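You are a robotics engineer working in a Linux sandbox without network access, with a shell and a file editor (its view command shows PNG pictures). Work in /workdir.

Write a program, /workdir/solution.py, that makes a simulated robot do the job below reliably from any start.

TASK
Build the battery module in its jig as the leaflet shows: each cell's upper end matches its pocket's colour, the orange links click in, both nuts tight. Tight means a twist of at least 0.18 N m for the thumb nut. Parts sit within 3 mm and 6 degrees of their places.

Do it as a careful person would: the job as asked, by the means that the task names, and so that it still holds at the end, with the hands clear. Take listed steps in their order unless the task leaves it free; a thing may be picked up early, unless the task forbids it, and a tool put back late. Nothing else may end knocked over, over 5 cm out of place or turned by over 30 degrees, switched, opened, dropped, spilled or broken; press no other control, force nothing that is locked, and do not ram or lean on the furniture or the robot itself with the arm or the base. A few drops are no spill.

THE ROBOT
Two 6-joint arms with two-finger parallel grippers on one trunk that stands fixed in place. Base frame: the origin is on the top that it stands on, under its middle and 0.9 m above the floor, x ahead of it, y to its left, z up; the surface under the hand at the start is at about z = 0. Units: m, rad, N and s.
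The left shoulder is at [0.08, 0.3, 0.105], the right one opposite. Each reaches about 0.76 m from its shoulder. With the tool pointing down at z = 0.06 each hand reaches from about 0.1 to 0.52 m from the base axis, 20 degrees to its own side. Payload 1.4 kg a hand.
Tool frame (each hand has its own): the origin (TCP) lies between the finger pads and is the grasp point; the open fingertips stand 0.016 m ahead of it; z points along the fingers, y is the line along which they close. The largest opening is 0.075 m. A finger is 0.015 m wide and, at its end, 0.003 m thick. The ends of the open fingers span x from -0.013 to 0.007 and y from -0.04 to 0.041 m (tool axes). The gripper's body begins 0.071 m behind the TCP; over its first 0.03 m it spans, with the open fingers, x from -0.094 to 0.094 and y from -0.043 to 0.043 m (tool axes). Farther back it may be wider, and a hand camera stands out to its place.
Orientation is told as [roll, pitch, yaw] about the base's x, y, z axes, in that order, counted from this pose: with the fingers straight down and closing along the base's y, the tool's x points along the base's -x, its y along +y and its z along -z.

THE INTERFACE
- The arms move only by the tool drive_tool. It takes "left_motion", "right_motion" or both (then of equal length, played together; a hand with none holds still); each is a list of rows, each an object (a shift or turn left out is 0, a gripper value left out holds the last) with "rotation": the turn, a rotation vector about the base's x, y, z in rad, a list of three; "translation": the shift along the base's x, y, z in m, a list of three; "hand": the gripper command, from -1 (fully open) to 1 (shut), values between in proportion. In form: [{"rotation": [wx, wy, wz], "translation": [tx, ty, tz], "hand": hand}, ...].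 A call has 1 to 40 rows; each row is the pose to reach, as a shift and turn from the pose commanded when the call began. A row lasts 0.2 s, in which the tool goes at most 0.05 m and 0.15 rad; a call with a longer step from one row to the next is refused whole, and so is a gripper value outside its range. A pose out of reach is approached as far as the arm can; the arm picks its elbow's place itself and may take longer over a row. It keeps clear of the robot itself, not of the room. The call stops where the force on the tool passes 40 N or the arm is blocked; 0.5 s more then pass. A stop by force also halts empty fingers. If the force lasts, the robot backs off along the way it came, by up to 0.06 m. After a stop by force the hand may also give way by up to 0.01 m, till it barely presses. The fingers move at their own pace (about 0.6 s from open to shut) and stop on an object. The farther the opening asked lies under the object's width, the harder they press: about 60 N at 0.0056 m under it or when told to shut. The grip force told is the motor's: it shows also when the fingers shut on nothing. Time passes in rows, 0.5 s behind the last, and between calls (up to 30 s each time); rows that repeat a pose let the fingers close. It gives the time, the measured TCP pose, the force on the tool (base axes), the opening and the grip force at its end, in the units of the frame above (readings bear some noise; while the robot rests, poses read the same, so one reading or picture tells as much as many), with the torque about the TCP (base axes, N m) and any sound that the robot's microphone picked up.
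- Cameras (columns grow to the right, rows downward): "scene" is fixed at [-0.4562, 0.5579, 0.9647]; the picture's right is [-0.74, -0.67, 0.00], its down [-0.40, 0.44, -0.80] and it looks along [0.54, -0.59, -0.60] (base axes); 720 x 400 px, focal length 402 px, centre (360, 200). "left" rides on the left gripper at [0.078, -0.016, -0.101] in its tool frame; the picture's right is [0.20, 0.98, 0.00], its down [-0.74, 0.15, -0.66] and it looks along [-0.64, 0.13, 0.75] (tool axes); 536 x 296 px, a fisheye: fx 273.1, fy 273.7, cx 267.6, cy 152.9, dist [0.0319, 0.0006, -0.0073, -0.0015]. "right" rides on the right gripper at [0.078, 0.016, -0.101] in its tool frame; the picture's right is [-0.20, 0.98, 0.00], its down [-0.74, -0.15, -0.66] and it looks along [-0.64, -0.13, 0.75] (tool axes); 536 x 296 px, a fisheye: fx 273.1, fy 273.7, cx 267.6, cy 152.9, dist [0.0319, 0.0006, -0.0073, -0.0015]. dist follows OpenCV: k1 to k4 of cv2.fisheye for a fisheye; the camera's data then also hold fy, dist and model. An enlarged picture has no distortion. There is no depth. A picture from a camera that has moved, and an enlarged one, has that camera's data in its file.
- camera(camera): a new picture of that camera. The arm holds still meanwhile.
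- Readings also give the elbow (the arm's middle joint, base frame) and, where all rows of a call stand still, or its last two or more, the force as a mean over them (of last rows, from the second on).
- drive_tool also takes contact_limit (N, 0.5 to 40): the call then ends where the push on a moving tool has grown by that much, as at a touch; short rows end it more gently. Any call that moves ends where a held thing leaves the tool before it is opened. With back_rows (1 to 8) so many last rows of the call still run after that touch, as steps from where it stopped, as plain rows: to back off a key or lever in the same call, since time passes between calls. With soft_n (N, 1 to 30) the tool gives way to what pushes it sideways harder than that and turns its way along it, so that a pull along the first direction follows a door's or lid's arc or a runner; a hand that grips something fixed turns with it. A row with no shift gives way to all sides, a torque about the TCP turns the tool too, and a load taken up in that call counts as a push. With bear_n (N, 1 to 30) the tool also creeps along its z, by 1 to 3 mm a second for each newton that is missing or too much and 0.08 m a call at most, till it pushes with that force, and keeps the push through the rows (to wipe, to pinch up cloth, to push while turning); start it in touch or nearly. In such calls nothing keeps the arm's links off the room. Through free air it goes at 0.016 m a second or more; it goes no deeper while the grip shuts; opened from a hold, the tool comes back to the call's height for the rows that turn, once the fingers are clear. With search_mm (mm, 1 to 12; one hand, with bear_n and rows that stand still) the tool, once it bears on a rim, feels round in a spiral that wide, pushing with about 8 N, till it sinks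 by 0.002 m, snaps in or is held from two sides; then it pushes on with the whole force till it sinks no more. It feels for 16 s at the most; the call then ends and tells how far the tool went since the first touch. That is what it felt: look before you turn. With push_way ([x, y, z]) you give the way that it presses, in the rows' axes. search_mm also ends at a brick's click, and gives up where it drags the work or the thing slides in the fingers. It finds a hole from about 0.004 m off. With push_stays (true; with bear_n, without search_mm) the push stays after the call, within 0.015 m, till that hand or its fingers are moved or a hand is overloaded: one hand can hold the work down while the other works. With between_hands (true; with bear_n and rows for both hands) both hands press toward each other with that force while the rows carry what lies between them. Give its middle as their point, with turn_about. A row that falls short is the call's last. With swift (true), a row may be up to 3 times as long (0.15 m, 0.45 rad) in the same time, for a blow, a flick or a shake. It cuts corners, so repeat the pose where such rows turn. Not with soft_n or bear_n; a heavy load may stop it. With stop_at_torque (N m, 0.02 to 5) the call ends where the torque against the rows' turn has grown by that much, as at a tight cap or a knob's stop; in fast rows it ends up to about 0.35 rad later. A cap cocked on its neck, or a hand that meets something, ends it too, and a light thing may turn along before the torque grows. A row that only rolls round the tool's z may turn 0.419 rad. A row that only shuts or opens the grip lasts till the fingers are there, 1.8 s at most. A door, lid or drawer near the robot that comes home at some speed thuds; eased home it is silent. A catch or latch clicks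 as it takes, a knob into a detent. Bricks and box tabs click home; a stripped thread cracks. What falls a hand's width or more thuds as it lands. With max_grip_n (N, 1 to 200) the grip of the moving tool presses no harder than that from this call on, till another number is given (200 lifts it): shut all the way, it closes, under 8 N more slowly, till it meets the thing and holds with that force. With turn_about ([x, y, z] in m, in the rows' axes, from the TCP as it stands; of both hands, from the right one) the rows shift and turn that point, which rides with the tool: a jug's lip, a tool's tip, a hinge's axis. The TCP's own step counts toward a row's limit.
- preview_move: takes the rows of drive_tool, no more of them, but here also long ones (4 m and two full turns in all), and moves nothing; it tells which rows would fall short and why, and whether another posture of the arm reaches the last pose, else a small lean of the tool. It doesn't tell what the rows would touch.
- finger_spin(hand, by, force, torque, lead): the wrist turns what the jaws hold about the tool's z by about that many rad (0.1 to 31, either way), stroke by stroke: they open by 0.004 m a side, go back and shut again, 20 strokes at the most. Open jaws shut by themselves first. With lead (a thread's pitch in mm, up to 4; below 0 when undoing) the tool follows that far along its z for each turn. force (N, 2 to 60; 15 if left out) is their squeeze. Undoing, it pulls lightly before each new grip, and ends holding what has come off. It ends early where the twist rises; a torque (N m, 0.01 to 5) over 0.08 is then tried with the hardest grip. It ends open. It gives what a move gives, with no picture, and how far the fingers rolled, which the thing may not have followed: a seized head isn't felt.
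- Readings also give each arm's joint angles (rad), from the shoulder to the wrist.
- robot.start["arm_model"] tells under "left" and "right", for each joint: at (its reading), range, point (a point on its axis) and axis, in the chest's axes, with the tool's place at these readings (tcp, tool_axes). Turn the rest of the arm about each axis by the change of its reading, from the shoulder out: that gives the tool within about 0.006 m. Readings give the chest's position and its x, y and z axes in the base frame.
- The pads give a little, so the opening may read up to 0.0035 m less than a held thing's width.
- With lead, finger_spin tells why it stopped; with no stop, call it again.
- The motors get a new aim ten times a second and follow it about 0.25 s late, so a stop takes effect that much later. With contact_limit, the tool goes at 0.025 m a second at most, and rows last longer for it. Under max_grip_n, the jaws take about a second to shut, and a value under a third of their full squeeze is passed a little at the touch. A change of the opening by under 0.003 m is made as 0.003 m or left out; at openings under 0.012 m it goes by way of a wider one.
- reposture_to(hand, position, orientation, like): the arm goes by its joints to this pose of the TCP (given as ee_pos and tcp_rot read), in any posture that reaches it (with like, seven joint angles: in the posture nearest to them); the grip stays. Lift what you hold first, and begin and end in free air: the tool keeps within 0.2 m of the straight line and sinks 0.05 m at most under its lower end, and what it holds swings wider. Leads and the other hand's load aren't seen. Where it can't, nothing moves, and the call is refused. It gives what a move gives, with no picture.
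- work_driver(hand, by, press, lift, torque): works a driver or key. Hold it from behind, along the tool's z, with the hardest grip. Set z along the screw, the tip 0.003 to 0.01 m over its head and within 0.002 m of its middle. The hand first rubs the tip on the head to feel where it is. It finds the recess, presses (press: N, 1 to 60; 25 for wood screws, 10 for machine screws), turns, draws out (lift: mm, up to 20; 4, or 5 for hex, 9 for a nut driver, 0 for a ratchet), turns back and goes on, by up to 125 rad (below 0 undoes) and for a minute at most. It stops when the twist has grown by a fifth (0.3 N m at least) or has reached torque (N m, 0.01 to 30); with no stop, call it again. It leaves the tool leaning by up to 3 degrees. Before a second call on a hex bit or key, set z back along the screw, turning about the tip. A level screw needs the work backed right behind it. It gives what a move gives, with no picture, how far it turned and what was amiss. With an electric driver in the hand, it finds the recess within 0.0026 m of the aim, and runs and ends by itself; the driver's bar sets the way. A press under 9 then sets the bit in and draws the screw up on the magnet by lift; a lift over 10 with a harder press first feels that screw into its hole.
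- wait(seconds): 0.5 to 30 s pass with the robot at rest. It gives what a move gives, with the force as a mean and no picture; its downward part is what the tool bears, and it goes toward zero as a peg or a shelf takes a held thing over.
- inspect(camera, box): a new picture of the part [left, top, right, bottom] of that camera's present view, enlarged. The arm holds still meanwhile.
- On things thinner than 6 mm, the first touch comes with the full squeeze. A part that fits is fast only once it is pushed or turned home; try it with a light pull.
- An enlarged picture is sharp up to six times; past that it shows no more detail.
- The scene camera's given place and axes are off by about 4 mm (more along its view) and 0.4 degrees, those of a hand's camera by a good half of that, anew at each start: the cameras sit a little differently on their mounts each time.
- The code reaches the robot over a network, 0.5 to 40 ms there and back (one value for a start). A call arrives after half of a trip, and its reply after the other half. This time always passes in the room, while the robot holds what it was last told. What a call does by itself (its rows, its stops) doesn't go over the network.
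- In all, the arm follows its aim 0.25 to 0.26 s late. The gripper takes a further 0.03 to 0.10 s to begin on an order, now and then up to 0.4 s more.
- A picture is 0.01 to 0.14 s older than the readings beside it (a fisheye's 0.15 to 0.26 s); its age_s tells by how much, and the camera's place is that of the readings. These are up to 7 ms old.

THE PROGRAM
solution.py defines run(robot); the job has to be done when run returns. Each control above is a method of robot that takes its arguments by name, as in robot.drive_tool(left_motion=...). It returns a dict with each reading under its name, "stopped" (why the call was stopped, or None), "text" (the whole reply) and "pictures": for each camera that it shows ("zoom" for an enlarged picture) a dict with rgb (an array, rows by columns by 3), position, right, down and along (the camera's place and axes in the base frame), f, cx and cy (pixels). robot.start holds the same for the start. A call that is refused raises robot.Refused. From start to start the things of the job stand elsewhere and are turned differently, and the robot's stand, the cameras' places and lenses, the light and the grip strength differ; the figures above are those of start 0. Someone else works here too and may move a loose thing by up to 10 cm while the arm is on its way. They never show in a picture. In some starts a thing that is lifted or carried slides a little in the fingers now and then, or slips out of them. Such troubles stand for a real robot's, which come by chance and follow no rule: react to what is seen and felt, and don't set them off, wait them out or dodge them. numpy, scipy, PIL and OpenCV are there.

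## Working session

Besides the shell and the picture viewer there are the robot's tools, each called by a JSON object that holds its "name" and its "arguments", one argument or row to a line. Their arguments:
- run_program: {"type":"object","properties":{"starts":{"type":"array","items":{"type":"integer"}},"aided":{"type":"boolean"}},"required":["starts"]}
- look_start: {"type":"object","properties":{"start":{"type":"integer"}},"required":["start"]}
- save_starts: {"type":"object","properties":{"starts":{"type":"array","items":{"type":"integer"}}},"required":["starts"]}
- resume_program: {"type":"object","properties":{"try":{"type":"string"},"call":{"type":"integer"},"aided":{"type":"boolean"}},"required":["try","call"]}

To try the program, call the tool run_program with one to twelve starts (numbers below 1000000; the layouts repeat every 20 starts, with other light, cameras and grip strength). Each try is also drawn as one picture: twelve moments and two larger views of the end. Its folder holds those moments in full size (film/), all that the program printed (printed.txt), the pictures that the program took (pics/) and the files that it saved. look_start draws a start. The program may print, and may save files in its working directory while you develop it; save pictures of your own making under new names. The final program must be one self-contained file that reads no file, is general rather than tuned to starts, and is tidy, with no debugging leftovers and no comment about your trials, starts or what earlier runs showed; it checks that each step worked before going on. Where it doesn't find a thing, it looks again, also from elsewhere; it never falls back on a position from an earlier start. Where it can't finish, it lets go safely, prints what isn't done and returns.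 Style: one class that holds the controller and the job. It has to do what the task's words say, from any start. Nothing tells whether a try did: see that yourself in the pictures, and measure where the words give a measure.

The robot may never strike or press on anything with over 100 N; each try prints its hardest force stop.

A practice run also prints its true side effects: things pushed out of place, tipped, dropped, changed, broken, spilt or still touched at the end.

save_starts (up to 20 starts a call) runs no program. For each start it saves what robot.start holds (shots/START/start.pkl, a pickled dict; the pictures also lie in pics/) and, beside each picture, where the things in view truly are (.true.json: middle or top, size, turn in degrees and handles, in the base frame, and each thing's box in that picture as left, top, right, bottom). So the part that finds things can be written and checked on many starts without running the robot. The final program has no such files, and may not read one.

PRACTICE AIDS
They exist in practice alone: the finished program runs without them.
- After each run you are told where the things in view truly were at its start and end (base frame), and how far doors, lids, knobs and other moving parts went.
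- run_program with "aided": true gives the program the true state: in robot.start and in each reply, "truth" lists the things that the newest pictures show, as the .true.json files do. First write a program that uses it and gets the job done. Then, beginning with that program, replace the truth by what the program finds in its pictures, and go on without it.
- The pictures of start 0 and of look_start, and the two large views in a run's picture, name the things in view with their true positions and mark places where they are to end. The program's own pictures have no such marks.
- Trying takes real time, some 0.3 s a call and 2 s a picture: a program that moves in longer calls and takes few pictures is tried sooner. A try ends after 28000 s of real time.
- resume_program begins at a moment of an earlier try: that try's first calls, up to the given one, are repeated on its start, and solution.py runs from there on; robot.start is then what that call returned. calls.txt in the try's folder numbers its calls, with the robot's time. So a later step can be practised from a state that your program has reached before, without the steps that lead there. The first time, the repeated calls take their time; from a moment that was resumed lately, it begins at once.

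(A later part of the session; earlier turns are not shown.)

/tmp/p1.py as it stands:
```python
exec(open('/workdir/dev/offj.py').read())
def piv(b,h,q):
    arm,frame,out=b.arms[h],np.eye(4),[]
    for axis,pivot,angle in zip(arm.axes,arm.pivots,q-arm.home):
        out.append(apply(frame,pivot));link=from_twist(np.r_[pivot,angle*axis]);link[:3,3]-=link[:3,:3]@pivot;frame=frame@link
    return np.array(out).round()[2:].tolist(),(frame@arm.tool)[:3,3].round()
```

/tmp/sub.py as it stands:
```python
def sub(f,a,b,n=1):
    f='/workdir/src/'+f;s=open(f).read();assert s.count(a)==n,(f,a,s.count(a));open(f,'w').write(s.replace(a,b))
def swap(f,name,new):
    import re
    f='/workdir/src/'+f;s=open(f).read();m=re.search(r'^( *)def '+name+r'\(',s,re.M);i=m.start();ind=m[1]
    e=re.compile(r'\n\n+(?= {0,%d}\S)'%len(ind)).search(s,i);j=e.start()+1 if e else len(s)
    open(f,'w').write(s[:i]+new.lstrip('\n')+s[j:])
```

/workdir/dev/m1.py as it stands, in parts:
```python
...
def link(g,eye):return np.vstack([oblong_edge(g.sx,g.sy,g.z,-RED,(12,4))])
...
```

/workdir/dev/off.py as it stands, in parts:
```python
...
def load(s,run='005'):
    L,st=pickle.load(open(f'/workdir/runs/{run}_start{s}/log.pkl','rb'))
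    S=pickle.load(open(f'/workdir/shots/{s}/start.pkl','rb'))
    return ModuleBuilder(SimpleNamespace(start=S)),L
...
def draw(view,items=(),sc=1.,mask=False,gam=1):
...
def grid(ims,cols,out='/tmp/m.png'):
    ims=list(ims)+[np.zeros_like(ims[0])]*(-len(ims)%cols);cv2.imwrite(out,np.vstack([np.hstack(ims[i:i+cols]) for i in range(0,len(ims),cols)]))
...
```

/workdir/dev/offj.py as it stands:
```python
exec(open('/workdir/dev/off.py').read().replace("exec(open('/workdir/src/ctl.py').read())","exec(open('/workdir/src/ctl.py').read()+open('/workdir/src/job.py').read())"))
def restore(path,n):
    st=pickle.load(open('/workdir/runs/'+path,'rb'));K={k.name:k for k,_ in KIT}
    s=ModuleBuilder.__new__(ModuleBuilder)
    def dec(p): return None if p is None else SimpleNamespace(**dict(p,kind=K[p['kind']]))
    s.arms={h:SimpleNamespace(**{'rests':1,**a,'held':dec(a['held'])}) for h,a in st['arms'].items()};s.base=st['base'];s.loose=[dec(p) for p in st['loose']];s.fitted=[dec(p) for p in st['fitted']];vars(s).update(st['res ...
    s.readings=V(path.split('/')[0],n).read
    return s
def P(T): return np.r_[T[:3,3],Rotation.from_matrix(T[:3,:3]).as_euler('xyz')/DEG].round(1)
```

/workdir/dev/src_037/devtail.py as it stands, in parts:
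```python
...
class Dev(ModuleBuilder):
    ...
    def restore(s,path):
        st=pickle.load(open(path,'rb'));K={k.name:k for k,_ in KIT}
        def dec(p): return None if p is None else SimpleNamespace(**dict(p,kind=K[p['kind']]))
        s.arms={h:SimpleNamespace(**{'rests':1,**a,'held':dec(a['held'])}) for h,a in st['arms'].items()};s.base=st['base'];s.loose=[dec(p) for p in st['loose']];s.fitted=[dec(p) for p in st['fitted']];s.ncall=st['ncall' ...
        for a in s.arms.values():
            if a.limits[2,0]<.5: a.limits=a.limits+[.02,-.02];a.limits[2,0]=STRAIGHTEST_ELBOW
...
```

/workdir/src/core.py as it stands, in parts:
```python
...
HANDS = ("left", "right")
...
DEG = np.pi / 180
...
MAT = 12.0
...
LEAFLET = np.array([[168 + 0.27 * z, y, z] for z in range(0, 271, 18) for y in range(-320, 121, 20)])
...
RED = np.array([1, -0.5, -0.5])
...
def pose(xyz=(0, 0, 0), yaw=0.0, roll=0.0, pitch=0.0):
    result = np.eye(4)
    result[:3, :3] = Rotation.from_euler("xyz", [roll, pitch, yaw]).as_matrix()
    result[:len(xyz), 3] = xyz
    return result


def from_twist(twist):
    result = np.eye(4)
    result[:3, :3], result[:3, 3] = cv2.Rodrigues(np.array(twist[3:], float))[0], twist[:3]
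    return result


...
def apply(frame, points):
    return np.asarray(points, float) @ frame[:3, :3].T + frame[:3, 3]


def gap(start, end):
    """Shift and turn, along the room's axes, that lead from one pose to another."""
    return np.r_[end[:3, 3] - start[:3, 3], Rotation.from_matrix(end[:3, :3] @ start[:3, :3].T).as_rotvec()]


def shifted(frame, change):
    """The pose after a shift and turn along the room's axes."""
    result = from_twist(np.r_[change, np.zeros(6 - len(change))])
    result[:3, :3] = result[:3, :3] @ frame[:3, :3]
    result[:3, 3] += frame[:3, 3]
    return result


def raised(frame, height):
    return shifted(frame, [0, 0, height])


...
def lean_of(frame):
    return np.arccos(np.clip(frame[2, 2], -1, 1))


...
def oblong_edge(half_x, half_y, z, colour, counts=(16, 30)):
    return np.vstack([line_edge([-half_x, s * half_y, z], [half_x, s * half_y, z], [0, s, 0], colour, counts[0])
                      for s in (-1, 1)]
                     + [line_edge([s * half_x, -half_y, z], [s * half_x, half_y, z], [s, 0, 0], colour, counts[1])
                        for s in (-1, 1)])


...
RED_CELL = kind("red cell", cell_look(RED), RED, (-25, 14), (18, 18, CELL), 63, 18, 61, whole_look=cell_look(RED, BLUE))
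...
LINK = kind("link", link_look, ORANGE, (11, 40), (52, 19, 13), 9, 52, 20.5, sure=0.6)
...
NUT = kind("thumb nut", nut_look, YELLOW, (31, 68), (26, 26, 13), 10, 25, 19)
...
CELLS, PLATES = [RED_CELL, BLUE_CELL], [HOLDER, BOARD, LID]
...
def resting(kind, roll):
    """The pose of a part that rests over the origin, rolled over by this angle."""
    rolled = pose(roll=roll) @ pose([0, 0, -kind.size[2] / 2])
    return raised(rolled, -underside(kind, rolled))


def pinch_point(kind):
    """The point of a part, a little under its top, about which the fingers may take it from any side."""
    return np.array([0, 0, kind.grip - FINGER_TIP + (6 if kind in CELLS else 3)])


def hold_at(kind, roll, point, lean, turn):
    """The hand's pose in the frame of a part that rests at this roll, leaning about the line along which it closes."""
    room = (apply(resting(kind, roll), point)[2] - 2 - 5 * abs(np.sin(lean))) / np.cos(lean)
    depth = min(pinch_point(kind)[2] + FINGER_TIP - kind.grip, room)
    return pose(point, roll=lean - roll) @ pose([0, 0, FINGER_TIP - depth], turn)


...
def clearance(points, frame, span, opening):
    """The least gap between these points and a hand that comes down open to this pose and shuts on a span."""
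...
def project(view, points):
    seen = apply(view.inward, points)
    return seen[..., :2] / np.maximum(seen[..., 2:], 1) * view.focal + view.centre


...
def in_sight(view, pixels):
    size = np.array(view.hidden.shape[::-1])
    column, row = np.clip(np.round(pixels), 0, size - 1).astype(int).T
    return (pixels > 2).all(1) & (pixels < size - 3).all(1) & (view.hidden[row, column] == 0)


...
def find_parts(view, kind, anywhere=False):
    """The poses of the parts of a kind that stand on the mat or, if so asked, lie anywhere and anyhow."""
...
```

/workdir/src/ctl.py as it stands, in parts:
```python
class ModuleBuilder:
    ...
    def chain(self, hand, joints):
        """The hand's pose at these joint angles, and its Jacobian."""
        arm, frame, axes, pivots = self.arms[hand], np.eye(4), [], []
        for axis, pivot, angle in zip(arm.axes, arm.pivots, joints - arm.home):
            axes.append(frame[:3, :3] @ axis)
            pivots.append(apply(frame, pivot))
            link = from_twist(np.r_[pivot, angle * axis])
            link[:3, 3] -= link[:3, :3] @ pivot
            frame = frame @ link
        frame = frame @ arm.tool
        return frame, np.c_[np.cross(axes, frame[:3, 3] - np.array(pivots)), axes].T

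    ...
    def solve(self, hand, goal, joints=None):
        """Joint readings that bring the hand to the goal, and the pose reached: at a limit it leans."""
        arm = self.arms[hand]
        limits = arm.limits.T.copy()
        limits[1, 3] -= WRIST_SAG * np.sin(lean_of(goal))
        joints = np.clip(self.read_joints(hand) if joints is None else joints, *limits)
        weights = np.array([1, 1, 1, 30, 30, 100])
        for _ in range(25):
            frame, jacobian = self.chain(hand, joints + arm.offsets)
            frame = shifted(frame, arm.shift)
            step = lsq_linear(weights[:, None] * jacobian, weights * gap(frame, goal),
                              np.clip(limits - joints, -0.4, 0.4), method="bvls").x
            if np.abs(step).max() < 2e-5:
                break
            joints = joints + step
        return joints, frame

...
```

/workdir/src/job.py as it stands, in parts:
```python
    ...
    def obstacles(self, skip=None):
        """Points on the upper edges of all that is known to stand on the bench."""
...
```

```bash
cd /workdir/runs; awk '{n=substr($1,2)+0} n>=222 && n<=262' 042_start114/dev.txt | cut -c1-175 | head -90
```

```text
[222 t342 p74]     l 2 [284.3 257.2  70.1] [ -0.1   0.3 -63.5] slack [ 0.6 -0.5  0.4] [-0.2 -0.2  0.1] F [-1.5, 0.0, 0.0]  w 32.7 0.2   
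[223 t343 p74]     l 2 [284.8 257.2  70.5] [  0.    0.2 -63.5] slack [ 0.1 -0.5 -0. ] [-0.2  0.   0.1] F [-0.3, 0.9, -0.5]  w 17.3 29.0 {'max_grip_n': 30}  
[224 t345 p74]     l 6 [284.9 257.2  98.4] [ -0.1   0.4 -63.5] slack [-0.   0.   2.1] [-0.3 -0.3  0. ] F [1.2, 1.2, -1.5]  w 17.3 28.9   
[224 t345 p74] << take True
[224 t345 p74] >> insert_cell
[224 t345 p74] SABOTAGE red cell 0 10 insert_cell
[225 t348 p74]     l 6 [285.1 258.5 201.3] [  5.3  -4.  -63.6] slack [-0.2 -1.4 -0.4] [ 0.1 -0.3 -0. ] F [0.2, -0.2, -0.9]  w 38.2 0.0   
[226 t350 p74]     l 10 [241.8  72.4 201.4] [  1.1  -7.8 -60.3] slack [-1.4 -0.8 -0.4] [0.2 0.1 0.3] F [-0.3, 2.0, -1.2]  w 38.2 0.1   
[227 t352 p74]     l 6 [239.9  72.1 156.4] [  0.1  -0.1 -59.9] slack [ 0.6 -0.5 -1. ] [0.2 0.2 0. ] F [0.7, 0.9, 0.4]  w 38.2 0.2   
[228 t352 p75]   fit gauge 14 0.15 d [-1.5  1.4 -0.3] [-1.1  2.2 -0. ]
[229 t353 p75]     l 3 [239.9  72.1 156.4] [  0.   0. -60.] slack [ 0.6 -0.5 -1. ] [0.1 0.1 0.1] F [-0.5, 0.0, 1.2]  w 38.2 0.1   
[230 t353 p76]   fit gauge 17 0.18 d [-1.6  1.4 -0.2] [-1.1  2.5 -0. ]
[231 t355 p76]     l 3 [239.9  72.1 156.4] [  0.   0. -60.] slack [ 0.6 -0.5 -1. ] [0.1 0.1 0.1] F [0.7, -0.2, -0.6]  w 38.2 0.0   
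[232 t355 p77]   fit gauge 13 0.14 d [-1.6  1.2 -0.3] [-1.   2.6 -0. ]
[233 t357 p77]     l 3 [239.9  72.1 156.3] [  0.   0. -60.] slack [ 0.6 -0.5 -0.9] [0.1 0.1 0.1] F [1.1, 0.9, 0.6]  w 38.2 0.0   
[234 t357 p78]   fit gauge 16 0.17 d [-1.6  1.4 -0.1] [-0.9  2.6 -0. ]
[234 t357 p78] >> set_down left
[235 t358 p78]     l 4 [239.3  72.  200.1] [  1.3  -7.4 -60. ] slack [0.5 0.1 0.9] [-0.2  0.  -0.1] F [0.4, -1.2, 0.2]  w 38.2 0.0   
[236 t362 p78]     l 16 [239.8 -38.5 171.1] [   4.2    0.1 -149.9] slack [-0.8 -2.  -0.8] [ 0.1  0.  -0.2] F [-0.2, 2.0, 0.0]  w 38.2 0.1   
[237 t362 p79]   fit gauge 0 0.0 d [0. 0. 0.] [0. 0. 0.]
[238 t362 p80]   fit right_way_up 68 1.0 d [0.  0.1 0.9] [-0.   0.   0.1]
[238 t362 p80] noticed lin(287,-139,1) thu(267,-20,1)
[239 t367 p80]     l 5 [239.2 -40.4  90.7] [   0.3    0.2 -150.4] slack [-0.2 -0.2 -2.3] [0.3 0.2 0.2] F [-0.2, 0.6, 0.4]  w 38.2 0.0   
[240 t369 p80]     l 7 [239.  -40.3  71.9] [   0.3    0.2 -150.3] slack [-0.  -0.3 -2.5] [0.2 0.1 0.1] F [-0.3, 0.6, 0.8]  w 38.2 0.1   
[241 t369 p81]   fit gauge 0 0.0 d [0. 0. 0.] [0. 0. 0.]
[242 t371 p81]     l 2 [238.9 -39.9  68.7] [  -0.1    0.4 -150.3] slack [ 0.1 -0.7  0.7] [-0.2  0.2  0.2] F [0.8, -1.2, 0.8]  w 26.2 0.1   
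[243 t372 p81]     l 6 [238.7 -38.8  95. ] [  -0.4    0.3 -150.4] slack [ 0.3 -1.1  3.7] [-0.2 -0.2  0.1] F [-0.1, -0.7, 0.2]  w 26.2 0.1   
[243 t372 p81] << set_down 
[243 t372 p81] << insert_cell False
[243 t372 p81] >> take left red cell
[244 t374 p81]     l 4 [238.3 -37.  123.1] [  -0.5    0.4 -150.4] slack [ 0.3 -1.7  3.1] [-0.2  0.   0. ] F [0.0, 0.6, -0.2]  w 26.2 0.1   
[245 t377 p81]     l 11 [239.6 -40.3 143.4] [  1.5  -2.7 -90.8] slack [0.5 0.6 0.4] [-0.1 -0.1  0.5] F [0.8, -0.2, 0.1]  w 75.0 0.0   
[247 t377 p83]   fit right_way_up 64 0.94 d [0.  0.  0.8] [-0.  -0.   1.6]
[247 t377 p83] noticed lin(290,-138,1) thu(268,-19,1)
[248 t377 p84]   fit track 0 0.0 d [0. 0. 0.] [0. 0. 0.]
[248 t377 p84] << take False
[248 t377 p84] >> survey 
[249 t383 p84]     l 16 [249.1 -25.7 166.1] [-4.1 -2.2 -0.1] slack [-0.  -0.   1.7] [-0.2 -0.1  0.2] F [1.2, -1.7, 0.6]  w 75.0 0.0   
[251 t383 p86]   fit right_way_up 62 1.0 d [-0.   0.   0.3] [ 0. -0. -0.]
[252 t383 p87]   fit right_way_up 54 0.79 d [-0.1  0.1  0.3] [ 0.  -0.   0.4]
[252 t383 p87] noticed lin(291,-174,1) lin(290,-135,1) thu(228,-189,0) thu(269,-18,0)
[253 t392 p87]     l 19 [251.  379.8 167.9] [ -0.2  -0.1 -22.3] slack [-1.   0.2  0. ] [ 0.2 -0.  -0.2] F [-1.2, -0.4, -0.3]  w 75.0 0.0   
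[254 t396 p87]     r 16 [255.6 -30.5 169.1] [-2.8 -3.5 90.1] slack [ 1.7  0.9 -1.4] [ 0.3 -0.1 -0. ] F [0.0, -1.4, -1.8]  w 75.0 0.0   
[256 t396 p89]   fit right_way_up 66 0.97 d [-0.   0.   0.4] [ 0. -0. -0.]
[256 t396 p89] noticed lin(287,-130,-0) thu(266,-16,0)
[257 t403 p89]     r 16 [250.5 -56.1 167.3] [ 1.8 -1.6  0.3] slack [-0.2 -1.   0.4] [ 0.4 -0.2 -0.3] F [1.7, 0.9, 1.2]  w 75.0 0.1   
[259 t403 p91]   fit right_way_up 67 0.99 d [-0.  -0.   0.4] [-0.  0. -0.]
[260 t403 p92]   fit right_way_up 54 0.79 d [ 0.  -0.1  0.2] [ 0.  -0.  -0.1]
[260 t403 p92] noticed lin(286,-207,0) lin(286,-131,-1) lin(286,-169,-0) thu(224,-183,0) thu(266,-16,0)
[261 t408 p92]     r 9 [259.1 -45.1 168.5] [ 0.7 -4.8 44.9] slack [ 0.4  0.3 -0.8] [-0.1 -0.1  0.1] F [-1.5, -1.8, -1.6]  w 75.0 0.0   
```

```bash
cd /workdir; cp -r src dev/src_042; cat dev/off.py | head -30; cat > /tmp/p2.py <<'E'
exec(open('/tmp/p1.py').read())
import pickle,glob
b=restore('042_start9/ck_survey.pkl',20);b.dice=np.random.default_rng(0)
print(P(b.base))
L=apply(b.base,LEAFLET)
def pivs(h,q):
    arm,frame,out=b.arms[h],np.eye(4),[]
    for axis,pivot,angle in zip(arm.axes,arm.pivots,q+arm.offsets-arm.home):
        out.append(apply(frame,pivot));link=from_twist(np.r_[pivot,angle*axis]);link[:3,3]-=link[:3,:3]@pivot;frame=frame@link
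    return np.array(out)+arm.shift
# blocked events
for run in sorted(glob.glob('/workdir/runs/042_*')):
    fits,moves=pickle.load(open(run+'/fits.pkl','rb'))
    b=restore(run.split('/')[-1]+'/ck_survey.pkl',20);L=apply(b.base,LEAFLET)
    free=[]
    for h,tag,aim,read,q,F,st,o in moves:
        d=np.linalg.norm(pivs(h,q)[2:,None]-L,axis=2).min(1)
        if st and 'outside' in st: print(run[-8:],h,tag,d.round(),P(read),st[:70])
        elif not st: free.append(d.min())
    print('free min',np.sort(free)[:12].round())
E
python3 /tmp/p2.py
```

```text
import pickle,sys,time
exec(open('/workdir/src/core.py').read());exec(open('/workdir/src/ctl.py').read())
np.set_printoptions(precision=2,suppress=True,linewidth=170)
def load(s,run='005'):
    L,st=pickle.load(open(f'/workdir/runs/{run}_start{s}/log.pkl','rb'))
    S=pickle.load(open(f'/workdir/shots/{s}/start.pkl','rb'))
    return ModuleBuilder(SimpleNamespace(start=S)),L
def vw(b,l): b.readings=l['read'];return b.new_view(l['h'],l['pic'])
def draw(view,items=(),sc=1.,mask=False,gam=1):
    im=(255*(np.clip(view.rgb[...,::-1],0,255)/255)**gam).astype(np.uint8)
    if mask:im[view.hidden>0]=im[view.hidden>0]//2+np.uint8([60,0,60])
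    im=cv2.resize(im,None,fx=sc,fy=sc,interpolation=cv2.INTER_CUBIC if sc>1 else cv2.INTER_AREA)
    for look,T in items:
        P=look(apply(inverse(T),view.camera[:3,3]))[:,:3] if callable(look) else look
        for u in project(view,apply(T,P)):
            if np.abs(u).max()<3000: cv2.circle(im,tuple(np.round(((u+.5)*sc-.5)*16).astype(int)),12,(0,255,0),-1,cv2.LINE_AA,4)
    return im
def grid(ims,cols,out='/tmp/m.png'):
    ims=list(ims)+[np.zeros_like(ims[0])]*(-len(ims)%cols);cv2.imwrite(out,np.vstack([np.hstack(ims[i:i+cols]) for i in range(0,len(ims),cols)]))
def V(run,n):
    import glob
    d=pickle.load(open(sorted(glob.glob(f'/workdir/runs/{run}*'))[0]+f'/v/{n}.pkl','rb'));raw=cv2.imdecode(d['jpg'],1)
    v=SimpleNamespace(**d);v.raw=raw;v.rgb=cv2.GaussianBlur(raw.astype(np.float32),(0,0),.7);v.inward=inverse(v.camera);v.hidden=np.unpackbits(d['hidden'])[:raw.shape[0]*raw.shape[1]].reshape(raw.shape[:2]);return v
def show(run,ns,cols,sc=.7,gam=1,out='/tmp/m.png'):
    ims=[]
    for n in ns:
        v=V(run,n);v.rgb=v.raw;im=draw(v,sc=sc,gam=gam);cv2.putText(im,f'{n} {v.tag}',(3,14),0,.45,(0,255,255),1);ims.append(im)
    grid(ims,cols,out)
def bundle(views,model,par,T0,free,sig=(.5,.5,.4,.1*DEG,.1*DEG,.2*DEG),Ws=(12,8,5,3,2,2),thr=None):
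    par=dict(par);n=len(free);x=np.r_[[par[k] for k in free],np.zeros(3+6*len(views))]
[255.4 127.3  12.    0.    0.   -0.1]
2_start1 left take [269.  84.  55.  97.] [244.6 -54.7  45.7  -0.4  41.7  19.2] stopped in row 2 (left hand): the arm was blocked (forearm on somethin
free min [36. 36. 36. 36. 37. 37. 38. 38. 38. 38. 39. 39.]
free min [ 33.  33.  39.  40.  40.  40. 115. 115. 116. 116. 116. 116.]
free min [14. 16. 32. 32. 33. 33. 35. 36. 36. 37. 39. 40.]
_start31 right take [268.  55.  31.  76.] [269.3 -31.2  58.    6.3  39.  -13.5] stopped in row 4 (right hand): the arm was blocked (forearm on somethi
_start31 right survey [376. 176.  96. 102.] [ 439.9 -211.2  174.   -16.8   -0.9   97.7] stopped in row 16 (right hand): the arm was blocked (hand on something
_start31 right survey [378. 179.  98. 104.] [ 439.6 -211.8  176.5  -17.    -0.4   98.2] stopped in row 8 (right hand): the arm was blocked (hand on something 
_start31 right survey [379. 180. 100. 103.] [ 443.3 -212.3  179.3  -18.8   -0.8   96.4] stopped in row 8 (right hand): the arm was blocked (hand on something 
_start31 right survey [382. 183. 102. 106.] [ 441.2 -214.6  180.4  -18.5   -0.3   97.5] stopped in row 9 (right hand): the arm was blocked (hand on something 
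_start31 right survey [382. 184. 103. 106.] [ 440.3 -216.7  181.7  -18.3   -0.3   97.2] stopped in row 9 (right hand): the arm was blocked (hand on something 
free min [ 20.  22.  22.  23.  25.  72.  76.  87. 113. 114. 114. 114.]
free min [ 21.  21.  22.  22.  23.  23. 109. 114. 114. 115. 115. 115.]
free min [19. 19. 21. 21. 22. 22. 23. 23. 23. 23. 23. 24.]
```

```bash
cd /workdir; ls shots | tr '\n' ' '; python3 - <<'E'
import json,glob
for s in (1,11,9,6,14,16):
    f=sorted(glob.glob(f'shots/{s}/pics/*scene*.true.json'))
    if not f: print(s,'none');continue
    d=json.load(open(f[0]));d=d if isinstance(d,list) else d.get('things',d)
    print(s)
    for t in d:
        n=t['name']
        if not any(w in n for w in('cell','link','nut','lid','board','holder')): print('   ',{k:v for k,v in t.items() if k not in('box',)})
E
```

```text
0 1 10 11 12 13 14 15 16 17 18 19 2 3 4 5 6 7 8 9 1
11
9
6
14
16
```

```bash
cd /workdir; ls shots/1 shots/1/pics; python3 - <<'E'
import json,glob,cv2,numpy as np
d=json.load(open(sorted(glob.glob('shots/1/pics/*scene*.true.json'))[0]));print(type(d), [t['name'] for t in d])
ims=[]
for s in (1,11,9,6):
    im=cv2.imread(sorted(glob.glob(f'shots/{s}/pics/*scene*.png'))[0]);im=cv2.resize(im[40:330,150:600],None,fx=2,fy=2,interpolation=cv2.INTER_CUBIC);cv2.putText(im,str(s),(5,25),0,1,(0,255,255),2);ims.append(im)
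cv2.imwrite('/tmp/m.png',np.vstack([np.hstack(ims[:2]),np.hstack(ims[2:])]))
E
```

```text
shots/1:
pics
start.pkl

shots/1/pics:
000_left.json
000_left.png
000_left.true.json
000_right.json
000_right.png
000_right.true.json
000_scene.json
000_scene.png
000_scene.true.jsonTraceback (most recent call last):
  File "<stdin>", line 2, in <module>
TypeError: string indices must be integers, not 'str'
```

View /tmp/m.png

```text
The path /tmp/m.png does not exist. Please provide a valid path.
```

```bash
cd /workdir; python3 - <<'E'
import json,glob,cv2,numpy as np
d=json.load(open(sorted(glob.glob('shots/1/pics/*scene*.true.json'))[0]));print(list(d));print(sorted({t['name'] for t in d['things']}))
ims=[]
for s in (1,11,9,6):
    im=cv2.imread(sorted(glob.glob(f'shots/{s}/pics/*scene*.png'))[0]);im=cv2.resize(im[40:330,150:600],None,fx=2,fy=2,interpolation=cv2.INTER_CUBIC);cv2.putText(im,str(s),(5,25),0,1,(0,255,255),2);ims.append(im)
cv2.imwrite('/tmp/m.png',np.vstack([np.hstack(ims[:2]),np.hstack(ims[2:])]))
E
```

```text
['time_s', 'things']
['cell link', 'module cell', 'module lid', 'protection board', 'upper cell holder']
```

View /tmp/m.png

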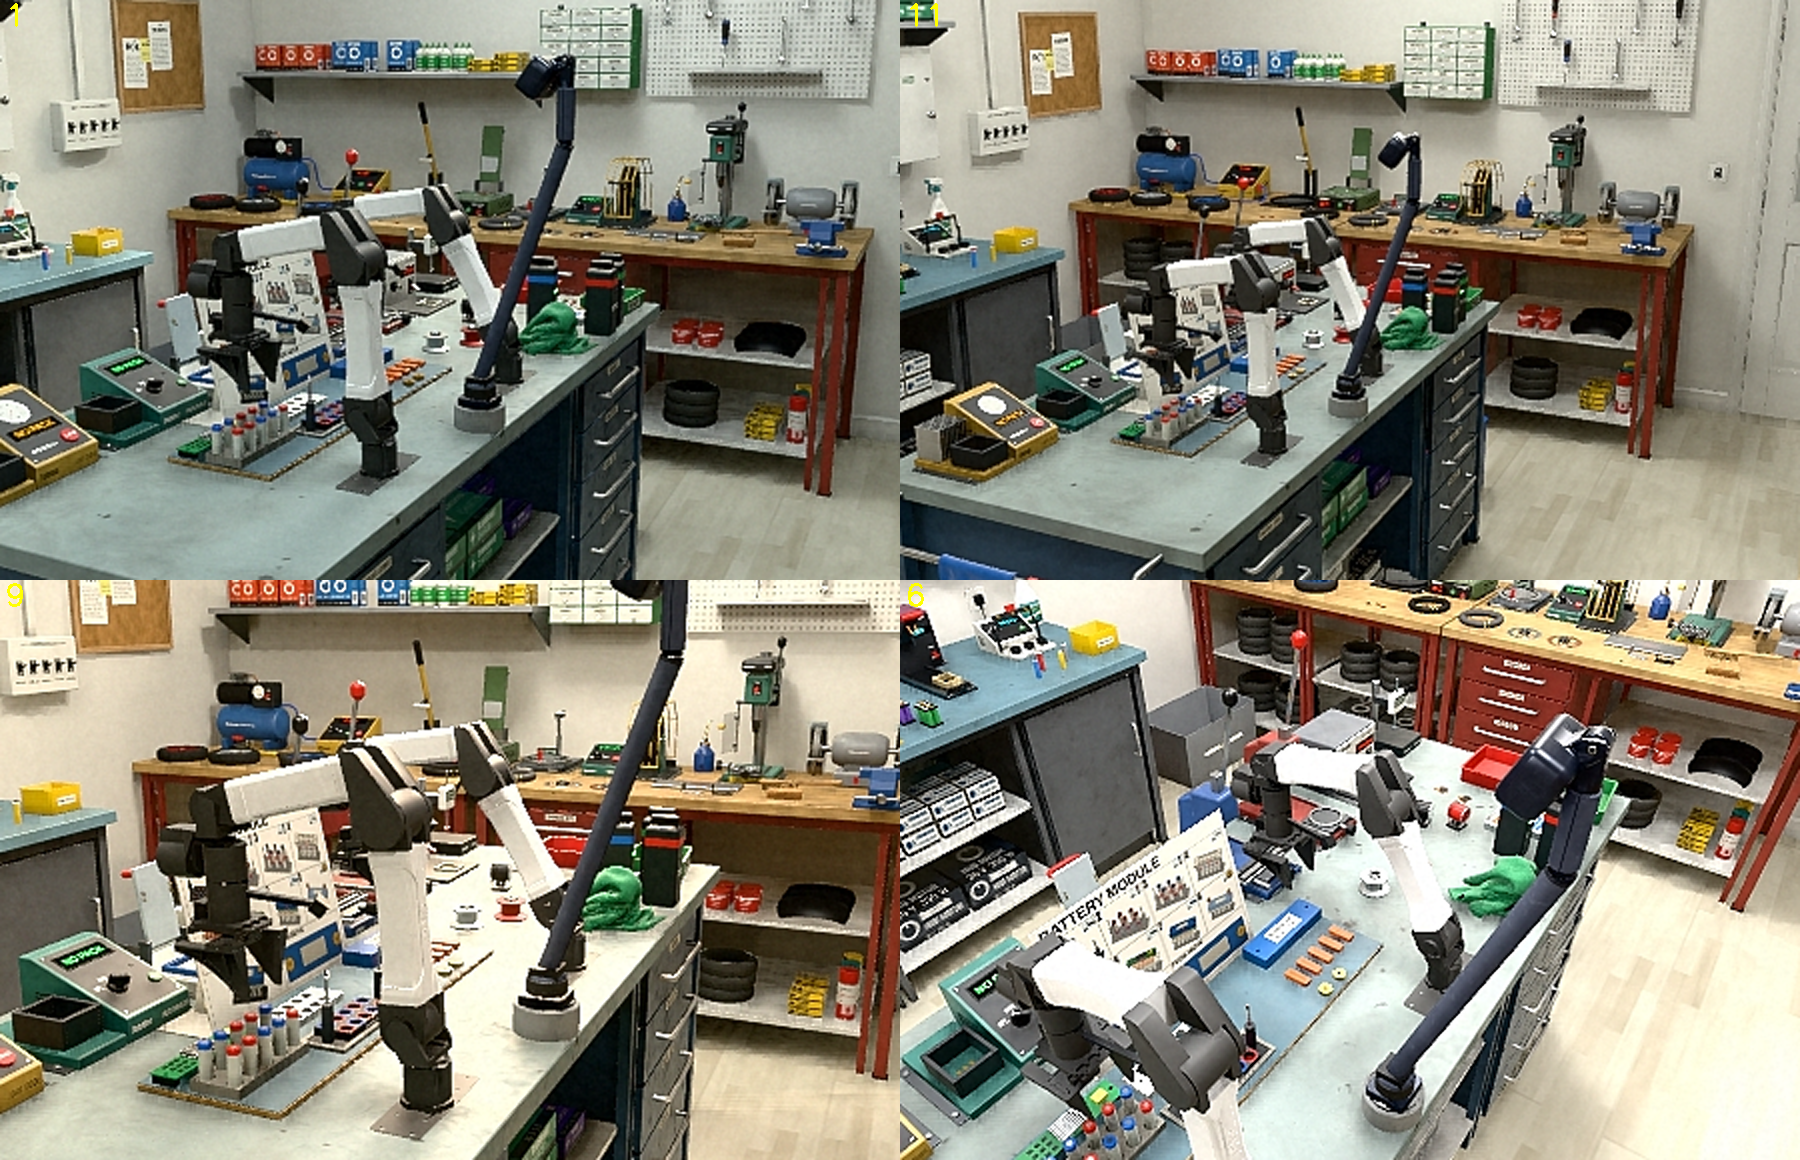

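```bash
cd /workdir; cat > /tmp/p3.py <<'E'
exec(open('/tmp/p2.py').read().split('# blocked')[0])
for run in sorted(glob.glob('/workdir/runs/042_*')):
    fits,moves=pickle.load(open(run+'/fits.pkl','rb'))
    b=restore(run.split('/')[-1]+'/ck_survey.pkl',20);L=apply(b.base,LEAFLET);last=None
    for h,tag,aim,read,q,F,st,o in moves:
        p=pivs(h,q);d=np.linalg.norm(p[2:,None]-L,axis=2).min(1)
        if d.min()<100 and tag!='survey' and (last is None or np.abs(gap(last,read)[3:]).max()>.2):
            last=read;print(run[-8:],h,tag,d[1:3].round(),p[3:5].round().tolist(),P(read),'slack',gap(read,aim)[:3].round(),F,bool(st))
E
python3 /tmp/p3.py | cut -c1-200
```

```text
[255.4 127.3  12.    0.    0.   -0.1]
2_start1 left take [80. 43.] [[414.0, 5.0, 252.0], [431.0, -9.0, 171.0]] [278.7 -43.7  73.8  -8.   36.7  16.6] slack [ 0.  3. -7.] [-0.8, -0.4, 1.8] False
2_start1 left take [162.  81.] [[407.0, 280.0, 409.0], [451.0, 277.0, 338.0]] [372.3 276.2 167.2  -1.3  -2.1  -1.3] slack [ 2. -0.  1.] [-1.3, 0.2, 0.0] False
2_start1 right take [73. 41.] [[429.0, -54.0, 277.0], [440.0, -46.0, 194.0]] [291.5 -59.2  75.8   7.6  23.2   3. ] slack [ 1. -1. -5.] [-2.8, 0.0, 0.2] False
start114 left take [75. 40.] [[412.0, -2.0, 250.0], [426.0, -14.0, 168.0]] [274.6 -48.5  74.6  -8.7  36.6  15.1] slack [ 2.  4. -8.] [-2.6, 1.5, 1.1] False
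start156 right take [53. 25.] [[431.0, -60.0, 256.0], [438.0, -55.0, 173.0]] [285.4 -31.5  74.9   9.4  31.2  -8.6] slack [0. 0. 0.] [2.6, 2.2, 1.1] True
start156 left take [70. 35.] [[411.0, -15.0, 251.0], [425.0, -28.0, 169.0]] [276.5 -62.1  74.1 -10.3  36.1  13.1] slack [ 0.  2. -9.] [-3.3, 3.3, -0.4] False
_start31 right take [62. 31.] [[444.0, -69.0, 261.0], [454.0, -62.0, 178.0]] [290.3 -37.6  79.5   9.7  32.8 -11.7] slack [0. 0. 0.] [-0.2, -0.2, 0.0] True
2_start6 right take [46. 21.] [[441.0, -74.0, 243.0], [446.0, -71.0, 159.0]] [282.6 -41.   67.4   7.4  34.4 -11.4] slack [-1. -1. -4.] [-0.9, -0.9, 1.5] False
2_start9 right take [62. 34.] [[425.0, -34.0, 253.0], [431.0, -29.0, 170.0]] [273.2 -27.   62.6   7.9  27.1   1.2] slack [ 0. -2. -5.] [-3.5, -0.9, 0.9] False
```

```bash
cd /workdir/src; python3 - <<'E'
exec(open('/tmp/sub.py').read())
sub('ctl.py','''"""The hand's pose at these joint angles, and its Jacobian."""''','''"""The hand's pose at these joint angles, its Jacobian, and where the joints are."""''')
sub('ctl.py','''return frame, np.c_[np.cross(axes, frame[:3, 3] - np.array(pivots)), axes].T''','''return frame, np.c_[np.cross(axes, frame[:3, 3] - np.array(pivots)), axes].T, np.array(pivots)''')
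sub('ctl.py','''            frame, jacobian = self.chain(hand, joints + arm.offsets)''','''            frame, jacobian, _ = self.chain(hand, joints + arm.offsets)''')
E
cat > /tmp/p4.py <<'E'
exec(open('/tmp/p2.py').read().split('# blocked')[0])
import sys
b=restore('042_start9/ck_survey.pkl',20);L=apply(b.base,LEAFLET)
def ok(h,goal,lean):
    q,fr=b.solve(h,goal,b.arms[h].home);miss=gap(fr,goal)
    good=np.linalg.norm(miss[:3]) < 1 and np.linalg.norm(miss[3:5]) < lean and abs(miss[5]) < 0.5 * DEG + lean / 4
    return good and np.linalg.norm(pivs(h,q)[3:5,None]-L,axis=2).min()>65
def can(h,frame):
    return b.arms[h].side * frame[1, 3] > -100 and ok(h, frame, 2 * DEG) and all(ok(h, other, 8 * DEG) for other in (frame @ pose([0, 0, 50]), raised(frame, 45)))
pts=np.vstack([b.obstacles(),L])
kind={'c':RED_CELL,'n':NUT,'l':LINK}[sys.argv[1]];lean,short=np.array([float(a) for a in sys.argv[2:4]])*DEG;roll=np.pi/2
print(kind.name)
for y in (20,-10,-40,-70):
  for x in (225,245,265,285,305):
    s=''
    for h in HANDS:
      s+=' '+h[0]+':'
      for yaw in range(0,360,15):
        hold = hold_at(kind, roll, pinch_point(kind), lean, -np.pi / 2)
        placed=pose([0,0,MAT],yaw*DEG)@resting(kind,roll);placed=shifted(placed,np.r_[[x,y]-apply(placed,pinch_point(kind))[:2],0])
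        end = pose([x, y, MAT], yaw*DEG) @ resting(kind, roll - np.pi / 2 + short)
        g=can(h,placed@hold) and can(h,end@hold)
        s+='.' if not g else '#' if all(clearance(pts, frame @ hold, kind.span, kind.span + 9) > 2 for frame in (placed, end)) else 'o'
    print(x,f'{y:4d}',s)
E
(python3 /tmp/p4.py c 35 0 > /tmp/c.txt & python3 /tmp/p4.py n 40 7 > /tmp/n.txt; wait); paste /tmp/c.txt /tmp/n.txt
```

```text
[255.4 127.3  12.    0.    0.   -0.1]	[255.4 127.3  12.    0.    0.   -0.1]
red cell	thumb nut
225   20  l:.....................o.. r:...............oo.......	225   20  l:....................oo.. r:................oo......
245   20  l:.....................o.. r:...............oo.......	245   20  l:....................oo.. r:................o.......
265   20  l:.....................o.. r:...............o........	265   20  l:....................oo.. r:................o.......
285   20  l:.....................o.. r:........................	285   20  l:.....................o.. r:...............o........
305   20  l:........................ r:........................	305   20  l:........................ r:........................
225  -10  l:.....................o.. r:...............o#.......	225  -10  l:....................o... r:...............o#.......
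245  -10  l:.....................o.. r:...............o........	245  -10  l:....................o... r:...............oo.......
265  -10  l:.....................o.. r:...............o........	265  -10  l:....................o... r:...............oo.......
285  -10  l:........................ r:........................	285  -10  l:....................oo.. r:...............o........
305  -10  l:........................ r:........................	305  -10  l:........................ r:........................
225  -40  l:........................ r:..............oo........	225  -40  l:....................o... r:...............oo.......
245  -40  l:........................ r:..............oo........	245  -40  l:....................o... r:...............oo.......
265  -40  l:........................ r:..............oo........	265  -40  l:....................o... r:...............oo.......
285  -40  l:........................ r:..............o.........	285  -40  l:....................o... r:...............o........
305  -40  l:........................ r:........................	305  -40  l:........................ r:........................
225  -70  l:........................ r:.............ooo........	225  -70  l:....................o... r:..............ooo.......
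245  -70  l:........................ r:.............ooo........	245  -70  l:....................o... r:..............ooo.......
265  -70  l:........................ r:.............ooo........	265  -70  l:....................o... r:..............oo........
285  -70  l:........................ r:.............oo.........	285  -70  l:....................o... r:..............oo........
305  -70  l:........................ r:.............o..........	305  -70  l:........................ r:..............o.........
```

```bash
cd /workdir; cat > /tmp/p5.py <<'E'
exec(open('/tmp/p4.py').read().split("pts=")[0])
print(b.arms['left'].limits.round(2).tolist(),b.arms['left'].offsets/DEG,b.arms['right'].offsets/DEG,b.arms['left'].shift,b.arms['right'].shift)
print(pivs('left',b.arms['left'].home).round().tolist(),P(b.arms['left'].tool),b.arms['left'].axes.round(2).tolist())
kind=RED_CELL;roll=np.pi/2;lean,short=35*DEG,0
for h,x,y,yaws in (('right',245,-40,(30,45,60,75)),('left',235,-40,(90,105,120)),('left',230,360,(0,15,180,195)),('right',230,-260,(0,15,180,195))):
  for yaw in yaws:
    hold = hold_at(kind, roll, pinch_point(kind), lean, -np.pi / 2)
    placed=pose([0,0,MAT],yaw*DEG)@resting(kind,roll);placed=shifted(placed,np.r_[[x,y]-apply(placed,pinch_point(kind))[:2],0])
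    end = pose([x, y, MAT], yaw*DEG) @ resting(kind, roll - np.pi / 2 + short)
    s=''
    for fr in (placed@hold,placed@hold@pose([0,0,40]),end@hold,raised(end@hold,45)):
        q,f=b.solve(h,fr,b.arms[h].home);m=gap(f,fr);s+=f' | {np.linalg.norm(m[:3]):.0f} {np.linalg.norm(m[3:5])/DEG:.0f} {m[5]/DEG:.0f} L{np.linalg.norm(pivs(h,q)[3:5,None]-L,axis=2).min():.0f} q{q[2:].round(1)}'
    print(h[0],x,y,yaw,s)
E
python3 /tmp/p5.py
```

```text
[255.4 127.3  12.    0.    0.   -0.1]
[[-2.55, 2.99], [-1.51, 2.03], [0.85, 3.02], [-1.51, 1.51], [0.06, 3.08], [-2.03, 2.03]] [-0.   -0.05 -0.02  0.38  0.41 -0.05] [ 0.45  0.34  0.25  4.48 -1.31 -3.07] [ 0.    0.   -1.43] [20.57 -3.28 -2.68]
[[60.0, 300.0, 63.0], [80.0, 300.0, 104.0], [101.0, 300.0, 367.0], [353.0, 297.0, 365.0], [391.0, 297.0, 290.0], [351.0, 298.0, 256.0]] [305.5 296.9 127.   -0.2   1.   -0. ] [[0.0, 0.0, -1.0], [0.01, 1.0, 0.0], [0.01, 1.0, 0.0], [0.01, 1.0, 0.0], [1.0, -0.01, -0.02], [0.02, 0.0, 1.0]]
r 245 -40 30  | 0 0 0 L107 q[2.2 0.6 1.  1.7] | 0 0 0 L103 q[2.2 0.8 1.  1.6] | 2 35 -3 L197 q[1.5 1.4 1.9 2. ] | 3 39 -4 L217 q[1.5 1.4 1.8 2. ]
r 245 -40 45  | 0 0 -0 L79 q[2.  0.8 1.  1.4] | 0 0 0 L70 q[1.9 1.  1.  1.3] | 1 21 -2 L247 q[1.6 1.4 2.1 2. ] | 2 23 -3 L266 q[1.6 1.4 2.1 2. ]
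r 245 -40 60  | 0 0 0 L58 q[1.8 1.  1.  1.1] | 0 0 0 L47 q[1.7 1.2 1.1 1. ] | 0 6 -1 L299 q[1.7 1.3 2.4 2. ] | 0 7 -1 L312 q[1.6 1.4 2.4 2. ]
r 245 -40 75  | 0 0 0 L46 q[1.6 1.2 1.1 0.9] | 0 0 -0 L34 q[1.5 1.4 1.1 0.8] | 0 0 0 L325 q[2.  1.  2.5 1.8] | 0 0 0 L337 q[1.8 1.2 2.5 1.8]
l 235 -40 90  | 0 6 -0 L65 q[1.1 1.5 1.1 0.7] | 1 13 -1 L65 q[1.1 1.5 1.1 0.7] | 0 0 0 L343 q[1.9 0.8 2.5 1.3] | 0 0 0 L354 q[1.8 0.9 2.5 1.3]
l 235 -40 105  | 0 0 -0 L59 q[1.3 1.4 1.  1. ] | 0 4 -0 L51 q[1.2 1.5 1.1 0.9] | 0 0 0 L335 q[1.6 1.2 2.5 1.7] | 0 0 0 L347 q[1.4 1.4 2.5 1.7]
l 235 -40 120  | 0 0 0 L71 q[1.5 1.1 1.  1.2] | 0 0 -0 L60 q[1.4 1.3 1.  1.1] | 0 7 1 L315 q[1.4 1.4 2.4 2. ] | 1 13 1 L333 q[1.4 1.4 2.4 2. ]
l 230 360 0  | 0 0 -0 L184 q[ 2.5  0.9  2.1 -1.1] | 0 0 -0 L195 q[ 2.4  1.2  2.1 -0.9] | 2 28 -2 L257 q[ 2.1  1.4  1.2 -2. ] | 3 35 -3 L276 q[ 2.1  1.4  1.2 -2. ]
l 230 360 15  | 0 0 -0 L149 q[ 2.4  1.   2.1 -0.9] | 0 0 -0 L153 q[ 2.2  1.2  2.  -0.8] | 1 18 -1 L303 q[ 2.2  1.4  1.  -2. ] | 3 25 -2 L316 q[ 2.2  1.4  1.  -2. ]
l 230 360 180  | 0 0 -0 L338 q[2.2 1.2 1.2 0.6] | 0 0 0 L363 q[2.  1.3 1.2 0.6] | 0 3 0 L198 q[2.4 1.3 2.4 2. ] | 1 8 1 L223 q[2.3 1.4 2.4 1.9]
l 230 360 195  | 0 0 0 L359 q[2.3 1.1 1.1 0.8] | 0 0 -0 L387 q[2.2 1.3 1.1 0.7] | 1 13 1 L172 q[2.2 1.4 2.2 2. ] | 2 19 1 L217 q[2.2 1.4 2.2 2. ]
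r 230 -260 0  | 0 0 -0 L291 q[2.5 0.9 1.1 1. ] | 0 0 0 L318 q[2.4 1.1 1.1 0.9] | 2 30 -2 L176 q[2.2 1.4 2.  2. ] | 3 34 -2 L220 q[2.1 1.4 1.9 2. ]
r 230 -260 15  | 0 0 -0 L263 q[2.4 1.  1.1 0.8] | 0 0 -0 L285 q[2.3 1.2 1.2 0.7] | 1 21 -1 L211 q[2.2 1.4 2.1 2. ] | 2 24 -2 L243 q[2.2 1.4 2.1 2. ]
r 230 -260 180  | 0 0 0 L194 q[ 2.3  1.1  2.  -0.5] | 0 0 -0 L204 q[ 2.1  1.3  1.9 -0.5] | 0 7 0 L269 q[ 2.4  1.4  0.8 -2. ] | 2 13 1 L282 q[ 2.3  1.4  0.9 -1.9]
r 230 -260 195  | 0 0 -0 L231 q[ 2.4  1.   2.  -0.7] | 0 0 0 L248 q[ 2.3  1.2  2.  -0.6] | 1 15 1 L226 q[ 2.3  1.4  1.  -2. ] | 3 21 1 L258 q[ 2.2  1.4  1.  -2. ]
```

```bash
cd /workdir; cat > /tmp/p6.py <<'E'
exec(open('/tmp/p1.py').read())
import glob,os
for run in ['042_start6','042_start114','042_start156','042_start9','042_start31','042_start1']:
    n=len(glob.glob(f'runs/{run}/v/*.pkl'));rows=[]
    for i in range(60,n):
        d=pickle.load(open(f'runs/{run}/v/{i}.pkl','rb'))
        T=[t for t in d['truth'] or [] if t['name']=='module cell' and 20<t['tilt']<160]
        if not T or d['focal']>700 or d['hand'][2,3]<120: continue
        v=V(run,i);B=[t for t in d['truth'] if 'lower' in t['name']]
        off=np.r_[np.array([256,127])-v.base[:2,3],0]
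        cs=[1000*np.array(t['centre'])-off for t in T]
        vis=[c for c in cs if in_sight(v,project(v,[c]))[0]]
        if not vis or len(rows)>=7: continue
        f=[p for p in find_parts(v,RED_CELL,True) if lean_of(p)>.3]
        for c,t in zip(cs,T):
            if not in_sight(v,project(v,[c]))[0]: continue
            g=[(apply(p,[0,0,32.5])-c,lean_of(p)/DEG) for p in f];g=[x for x in g if np.linalg.norm(x[0])<60]
            rows.append(f"{i}{v.h[0]} d{np.linalg.norm(c-v.camera[:3,3]):.0f} {c.round().astype(int).tolist()}t{t['tilt']}:"+(' '.join(f'{e.round().astype(int).tolist()}t{l:.0f}' for e,l in g) or '-'))
    print(run,v.rgb.shape,v.focal);print('  '+'\n  '.join(rows))
E
python3 /tmp/p6.py
```

```text
042_start6 (536, 536, 3) 340.9
  82l d260 [303, 273, 37]t90:[-2, 4, 1]t91
  83l d249 [303, 273, 37]t90:-
  89l d266 [303, 271, 37]t90:-
  92l d251 [315, 163, 21]t90:[2, 1, 2]t89
  93l d251 [315, 163, 21]t90:[2, 1, 2]t90
  94l d251 [315, 163, 21]t90:[2, 1, 2]t89
  95l d251 [315, 163, 21]t90:[2, 1, 2]t89
042_start114 (536, 536, 3) 340.9
  106l d269 [354, 231, 21]t90:-
  107l d269 [354, 231, 21]t90:-
  108l d269 [354, 231, 21]t90:-
  109l d269 [354, 231, 21]t90:-
  116l d406 [354, 231, 21]t90:-
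  117l d406 [354, 231, 21]t90:-
  119r d441 [354, 231, 21]t90:-
042_start156 (536, 536, 3) 340.9
  108l d275 [312, 200, 21]t90:-
  109l d275 [312, 200, 21]t90:-
  110l d275 [312, 200, 21]t90:-
  111l d275 [312, 200, 21]t90:-
  118l d374 [312, 200, 21]t90:-
  119l d374 [312, 200, 21]t90:-
  121r d412 [312, 200, 21]t90:-
042_start9 (536, 536, 3) 340.9
  86r d422 [242, 270, 30]t107:-
  88l d250 [242, 270, 30]t107:[-2, 3, 1]t109
  89l d259 [242, 270, 30]t107:[-2, 1, 2]t106
  93l d149 [251, -62, 124]t89:-
  97r d252 [252, -65, 21]t90:[0, 0, -1]t88
  98r d252 [252, -65, 21]t90:[0, 0, -1]t88
  99r d252 [252, -65, 21]t90:[0, 0, -1]t88
042_start31 (536, 536, 3) 340.9
  112r d504 [324, 315, 37]t90:[-1, 10, -6]t88
  120r d476 [324, 315, 37]t90:[-1, 13, -5]t88
  122l d264 [324, 315, 37]t90:-
  123l d248 [324, 315, 37]t90:[-1, 4, 2]t90
  124l d269 [324, 315, 37]t90:[-1, 4, -1]t90
  125l d269 [324, 315, 37]t90:[-1, 4, -1]t90
  131l d288 [324, 316, 37]t90:[1, 0, -5]t92
042_start1 (536, 536, 3) 340.9
  160l d254 [264, 255, 33]t113:[-2, 2, 1]t115
  161l d270 [264, 255, 33]t113:[-2, -3, -9]t111
  170l d288 [264, 254, 33]t113:-
  187l d254 [264, 254, 33]t113:[-1, 3, 0]t113
  194l d304 [265, 254, 33]t113:-
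  197l d226 [265, 254, 33]t113:[0, 1, 1]t114
  198l d226 [265, 254, 33]t113:-
```

```bash
cd /workdir; cat /tmp/sub.py; python3 - <<'E'
exec(open('/tmp/p1.py').read())
b=restore('042_start6/ck_survey.pkl',20)
cs=np.array([p.pose[:3,3] for p in b.loose if p.kind in CELLS]);print(cs.round(1).tolist())
ims=[]
for n in (127,128,129):
    v=V('042_start6',n);v.rgb=v.raw
    ims.append(draw(v,[(oblong_edge(20,20,28,RED,(8,8))[:,:3],pose(c[:2])) for c in cs],sc=1.15))
grid(ims,3)
E
```

```text
def sub(f,a,b,n=1):
    f='/workdir/src/'+f;s=open(f).read();assert s.count(a)==n,(f,a,s.count(a));open(f,'w').write(s.replace(a,b))
def swap(f,name,new):
    import re
    f='/workdir/src/'+f;s=open(f).read();m=re.search(r'^( *)def '+name+r'\(',s,re.M);i=m.start();ind=m[1]
    e=re.compile(r'\n\n+(?= {0,%d}\S)'%len(ind)).search(s,i);j=e.start()+1 if e else len(s)
    open(f,'w').write(s[:i]+new.lstrip('\n')+s[j:])
[[334.1, 327.0, 11.8], [333.7, 291.2, 11.6], [290.8, 399.6, 11.9], [290.5, 363.6, 12.0], [287.4, 255.4, 11.5], [290.1, 327.6, 11.8], [289.8, 291.8, 11.6], [334.6, 362.8, 12.0], [335.1, 399.1, 13.2], [333.1, 255.6, 11.5]]
```

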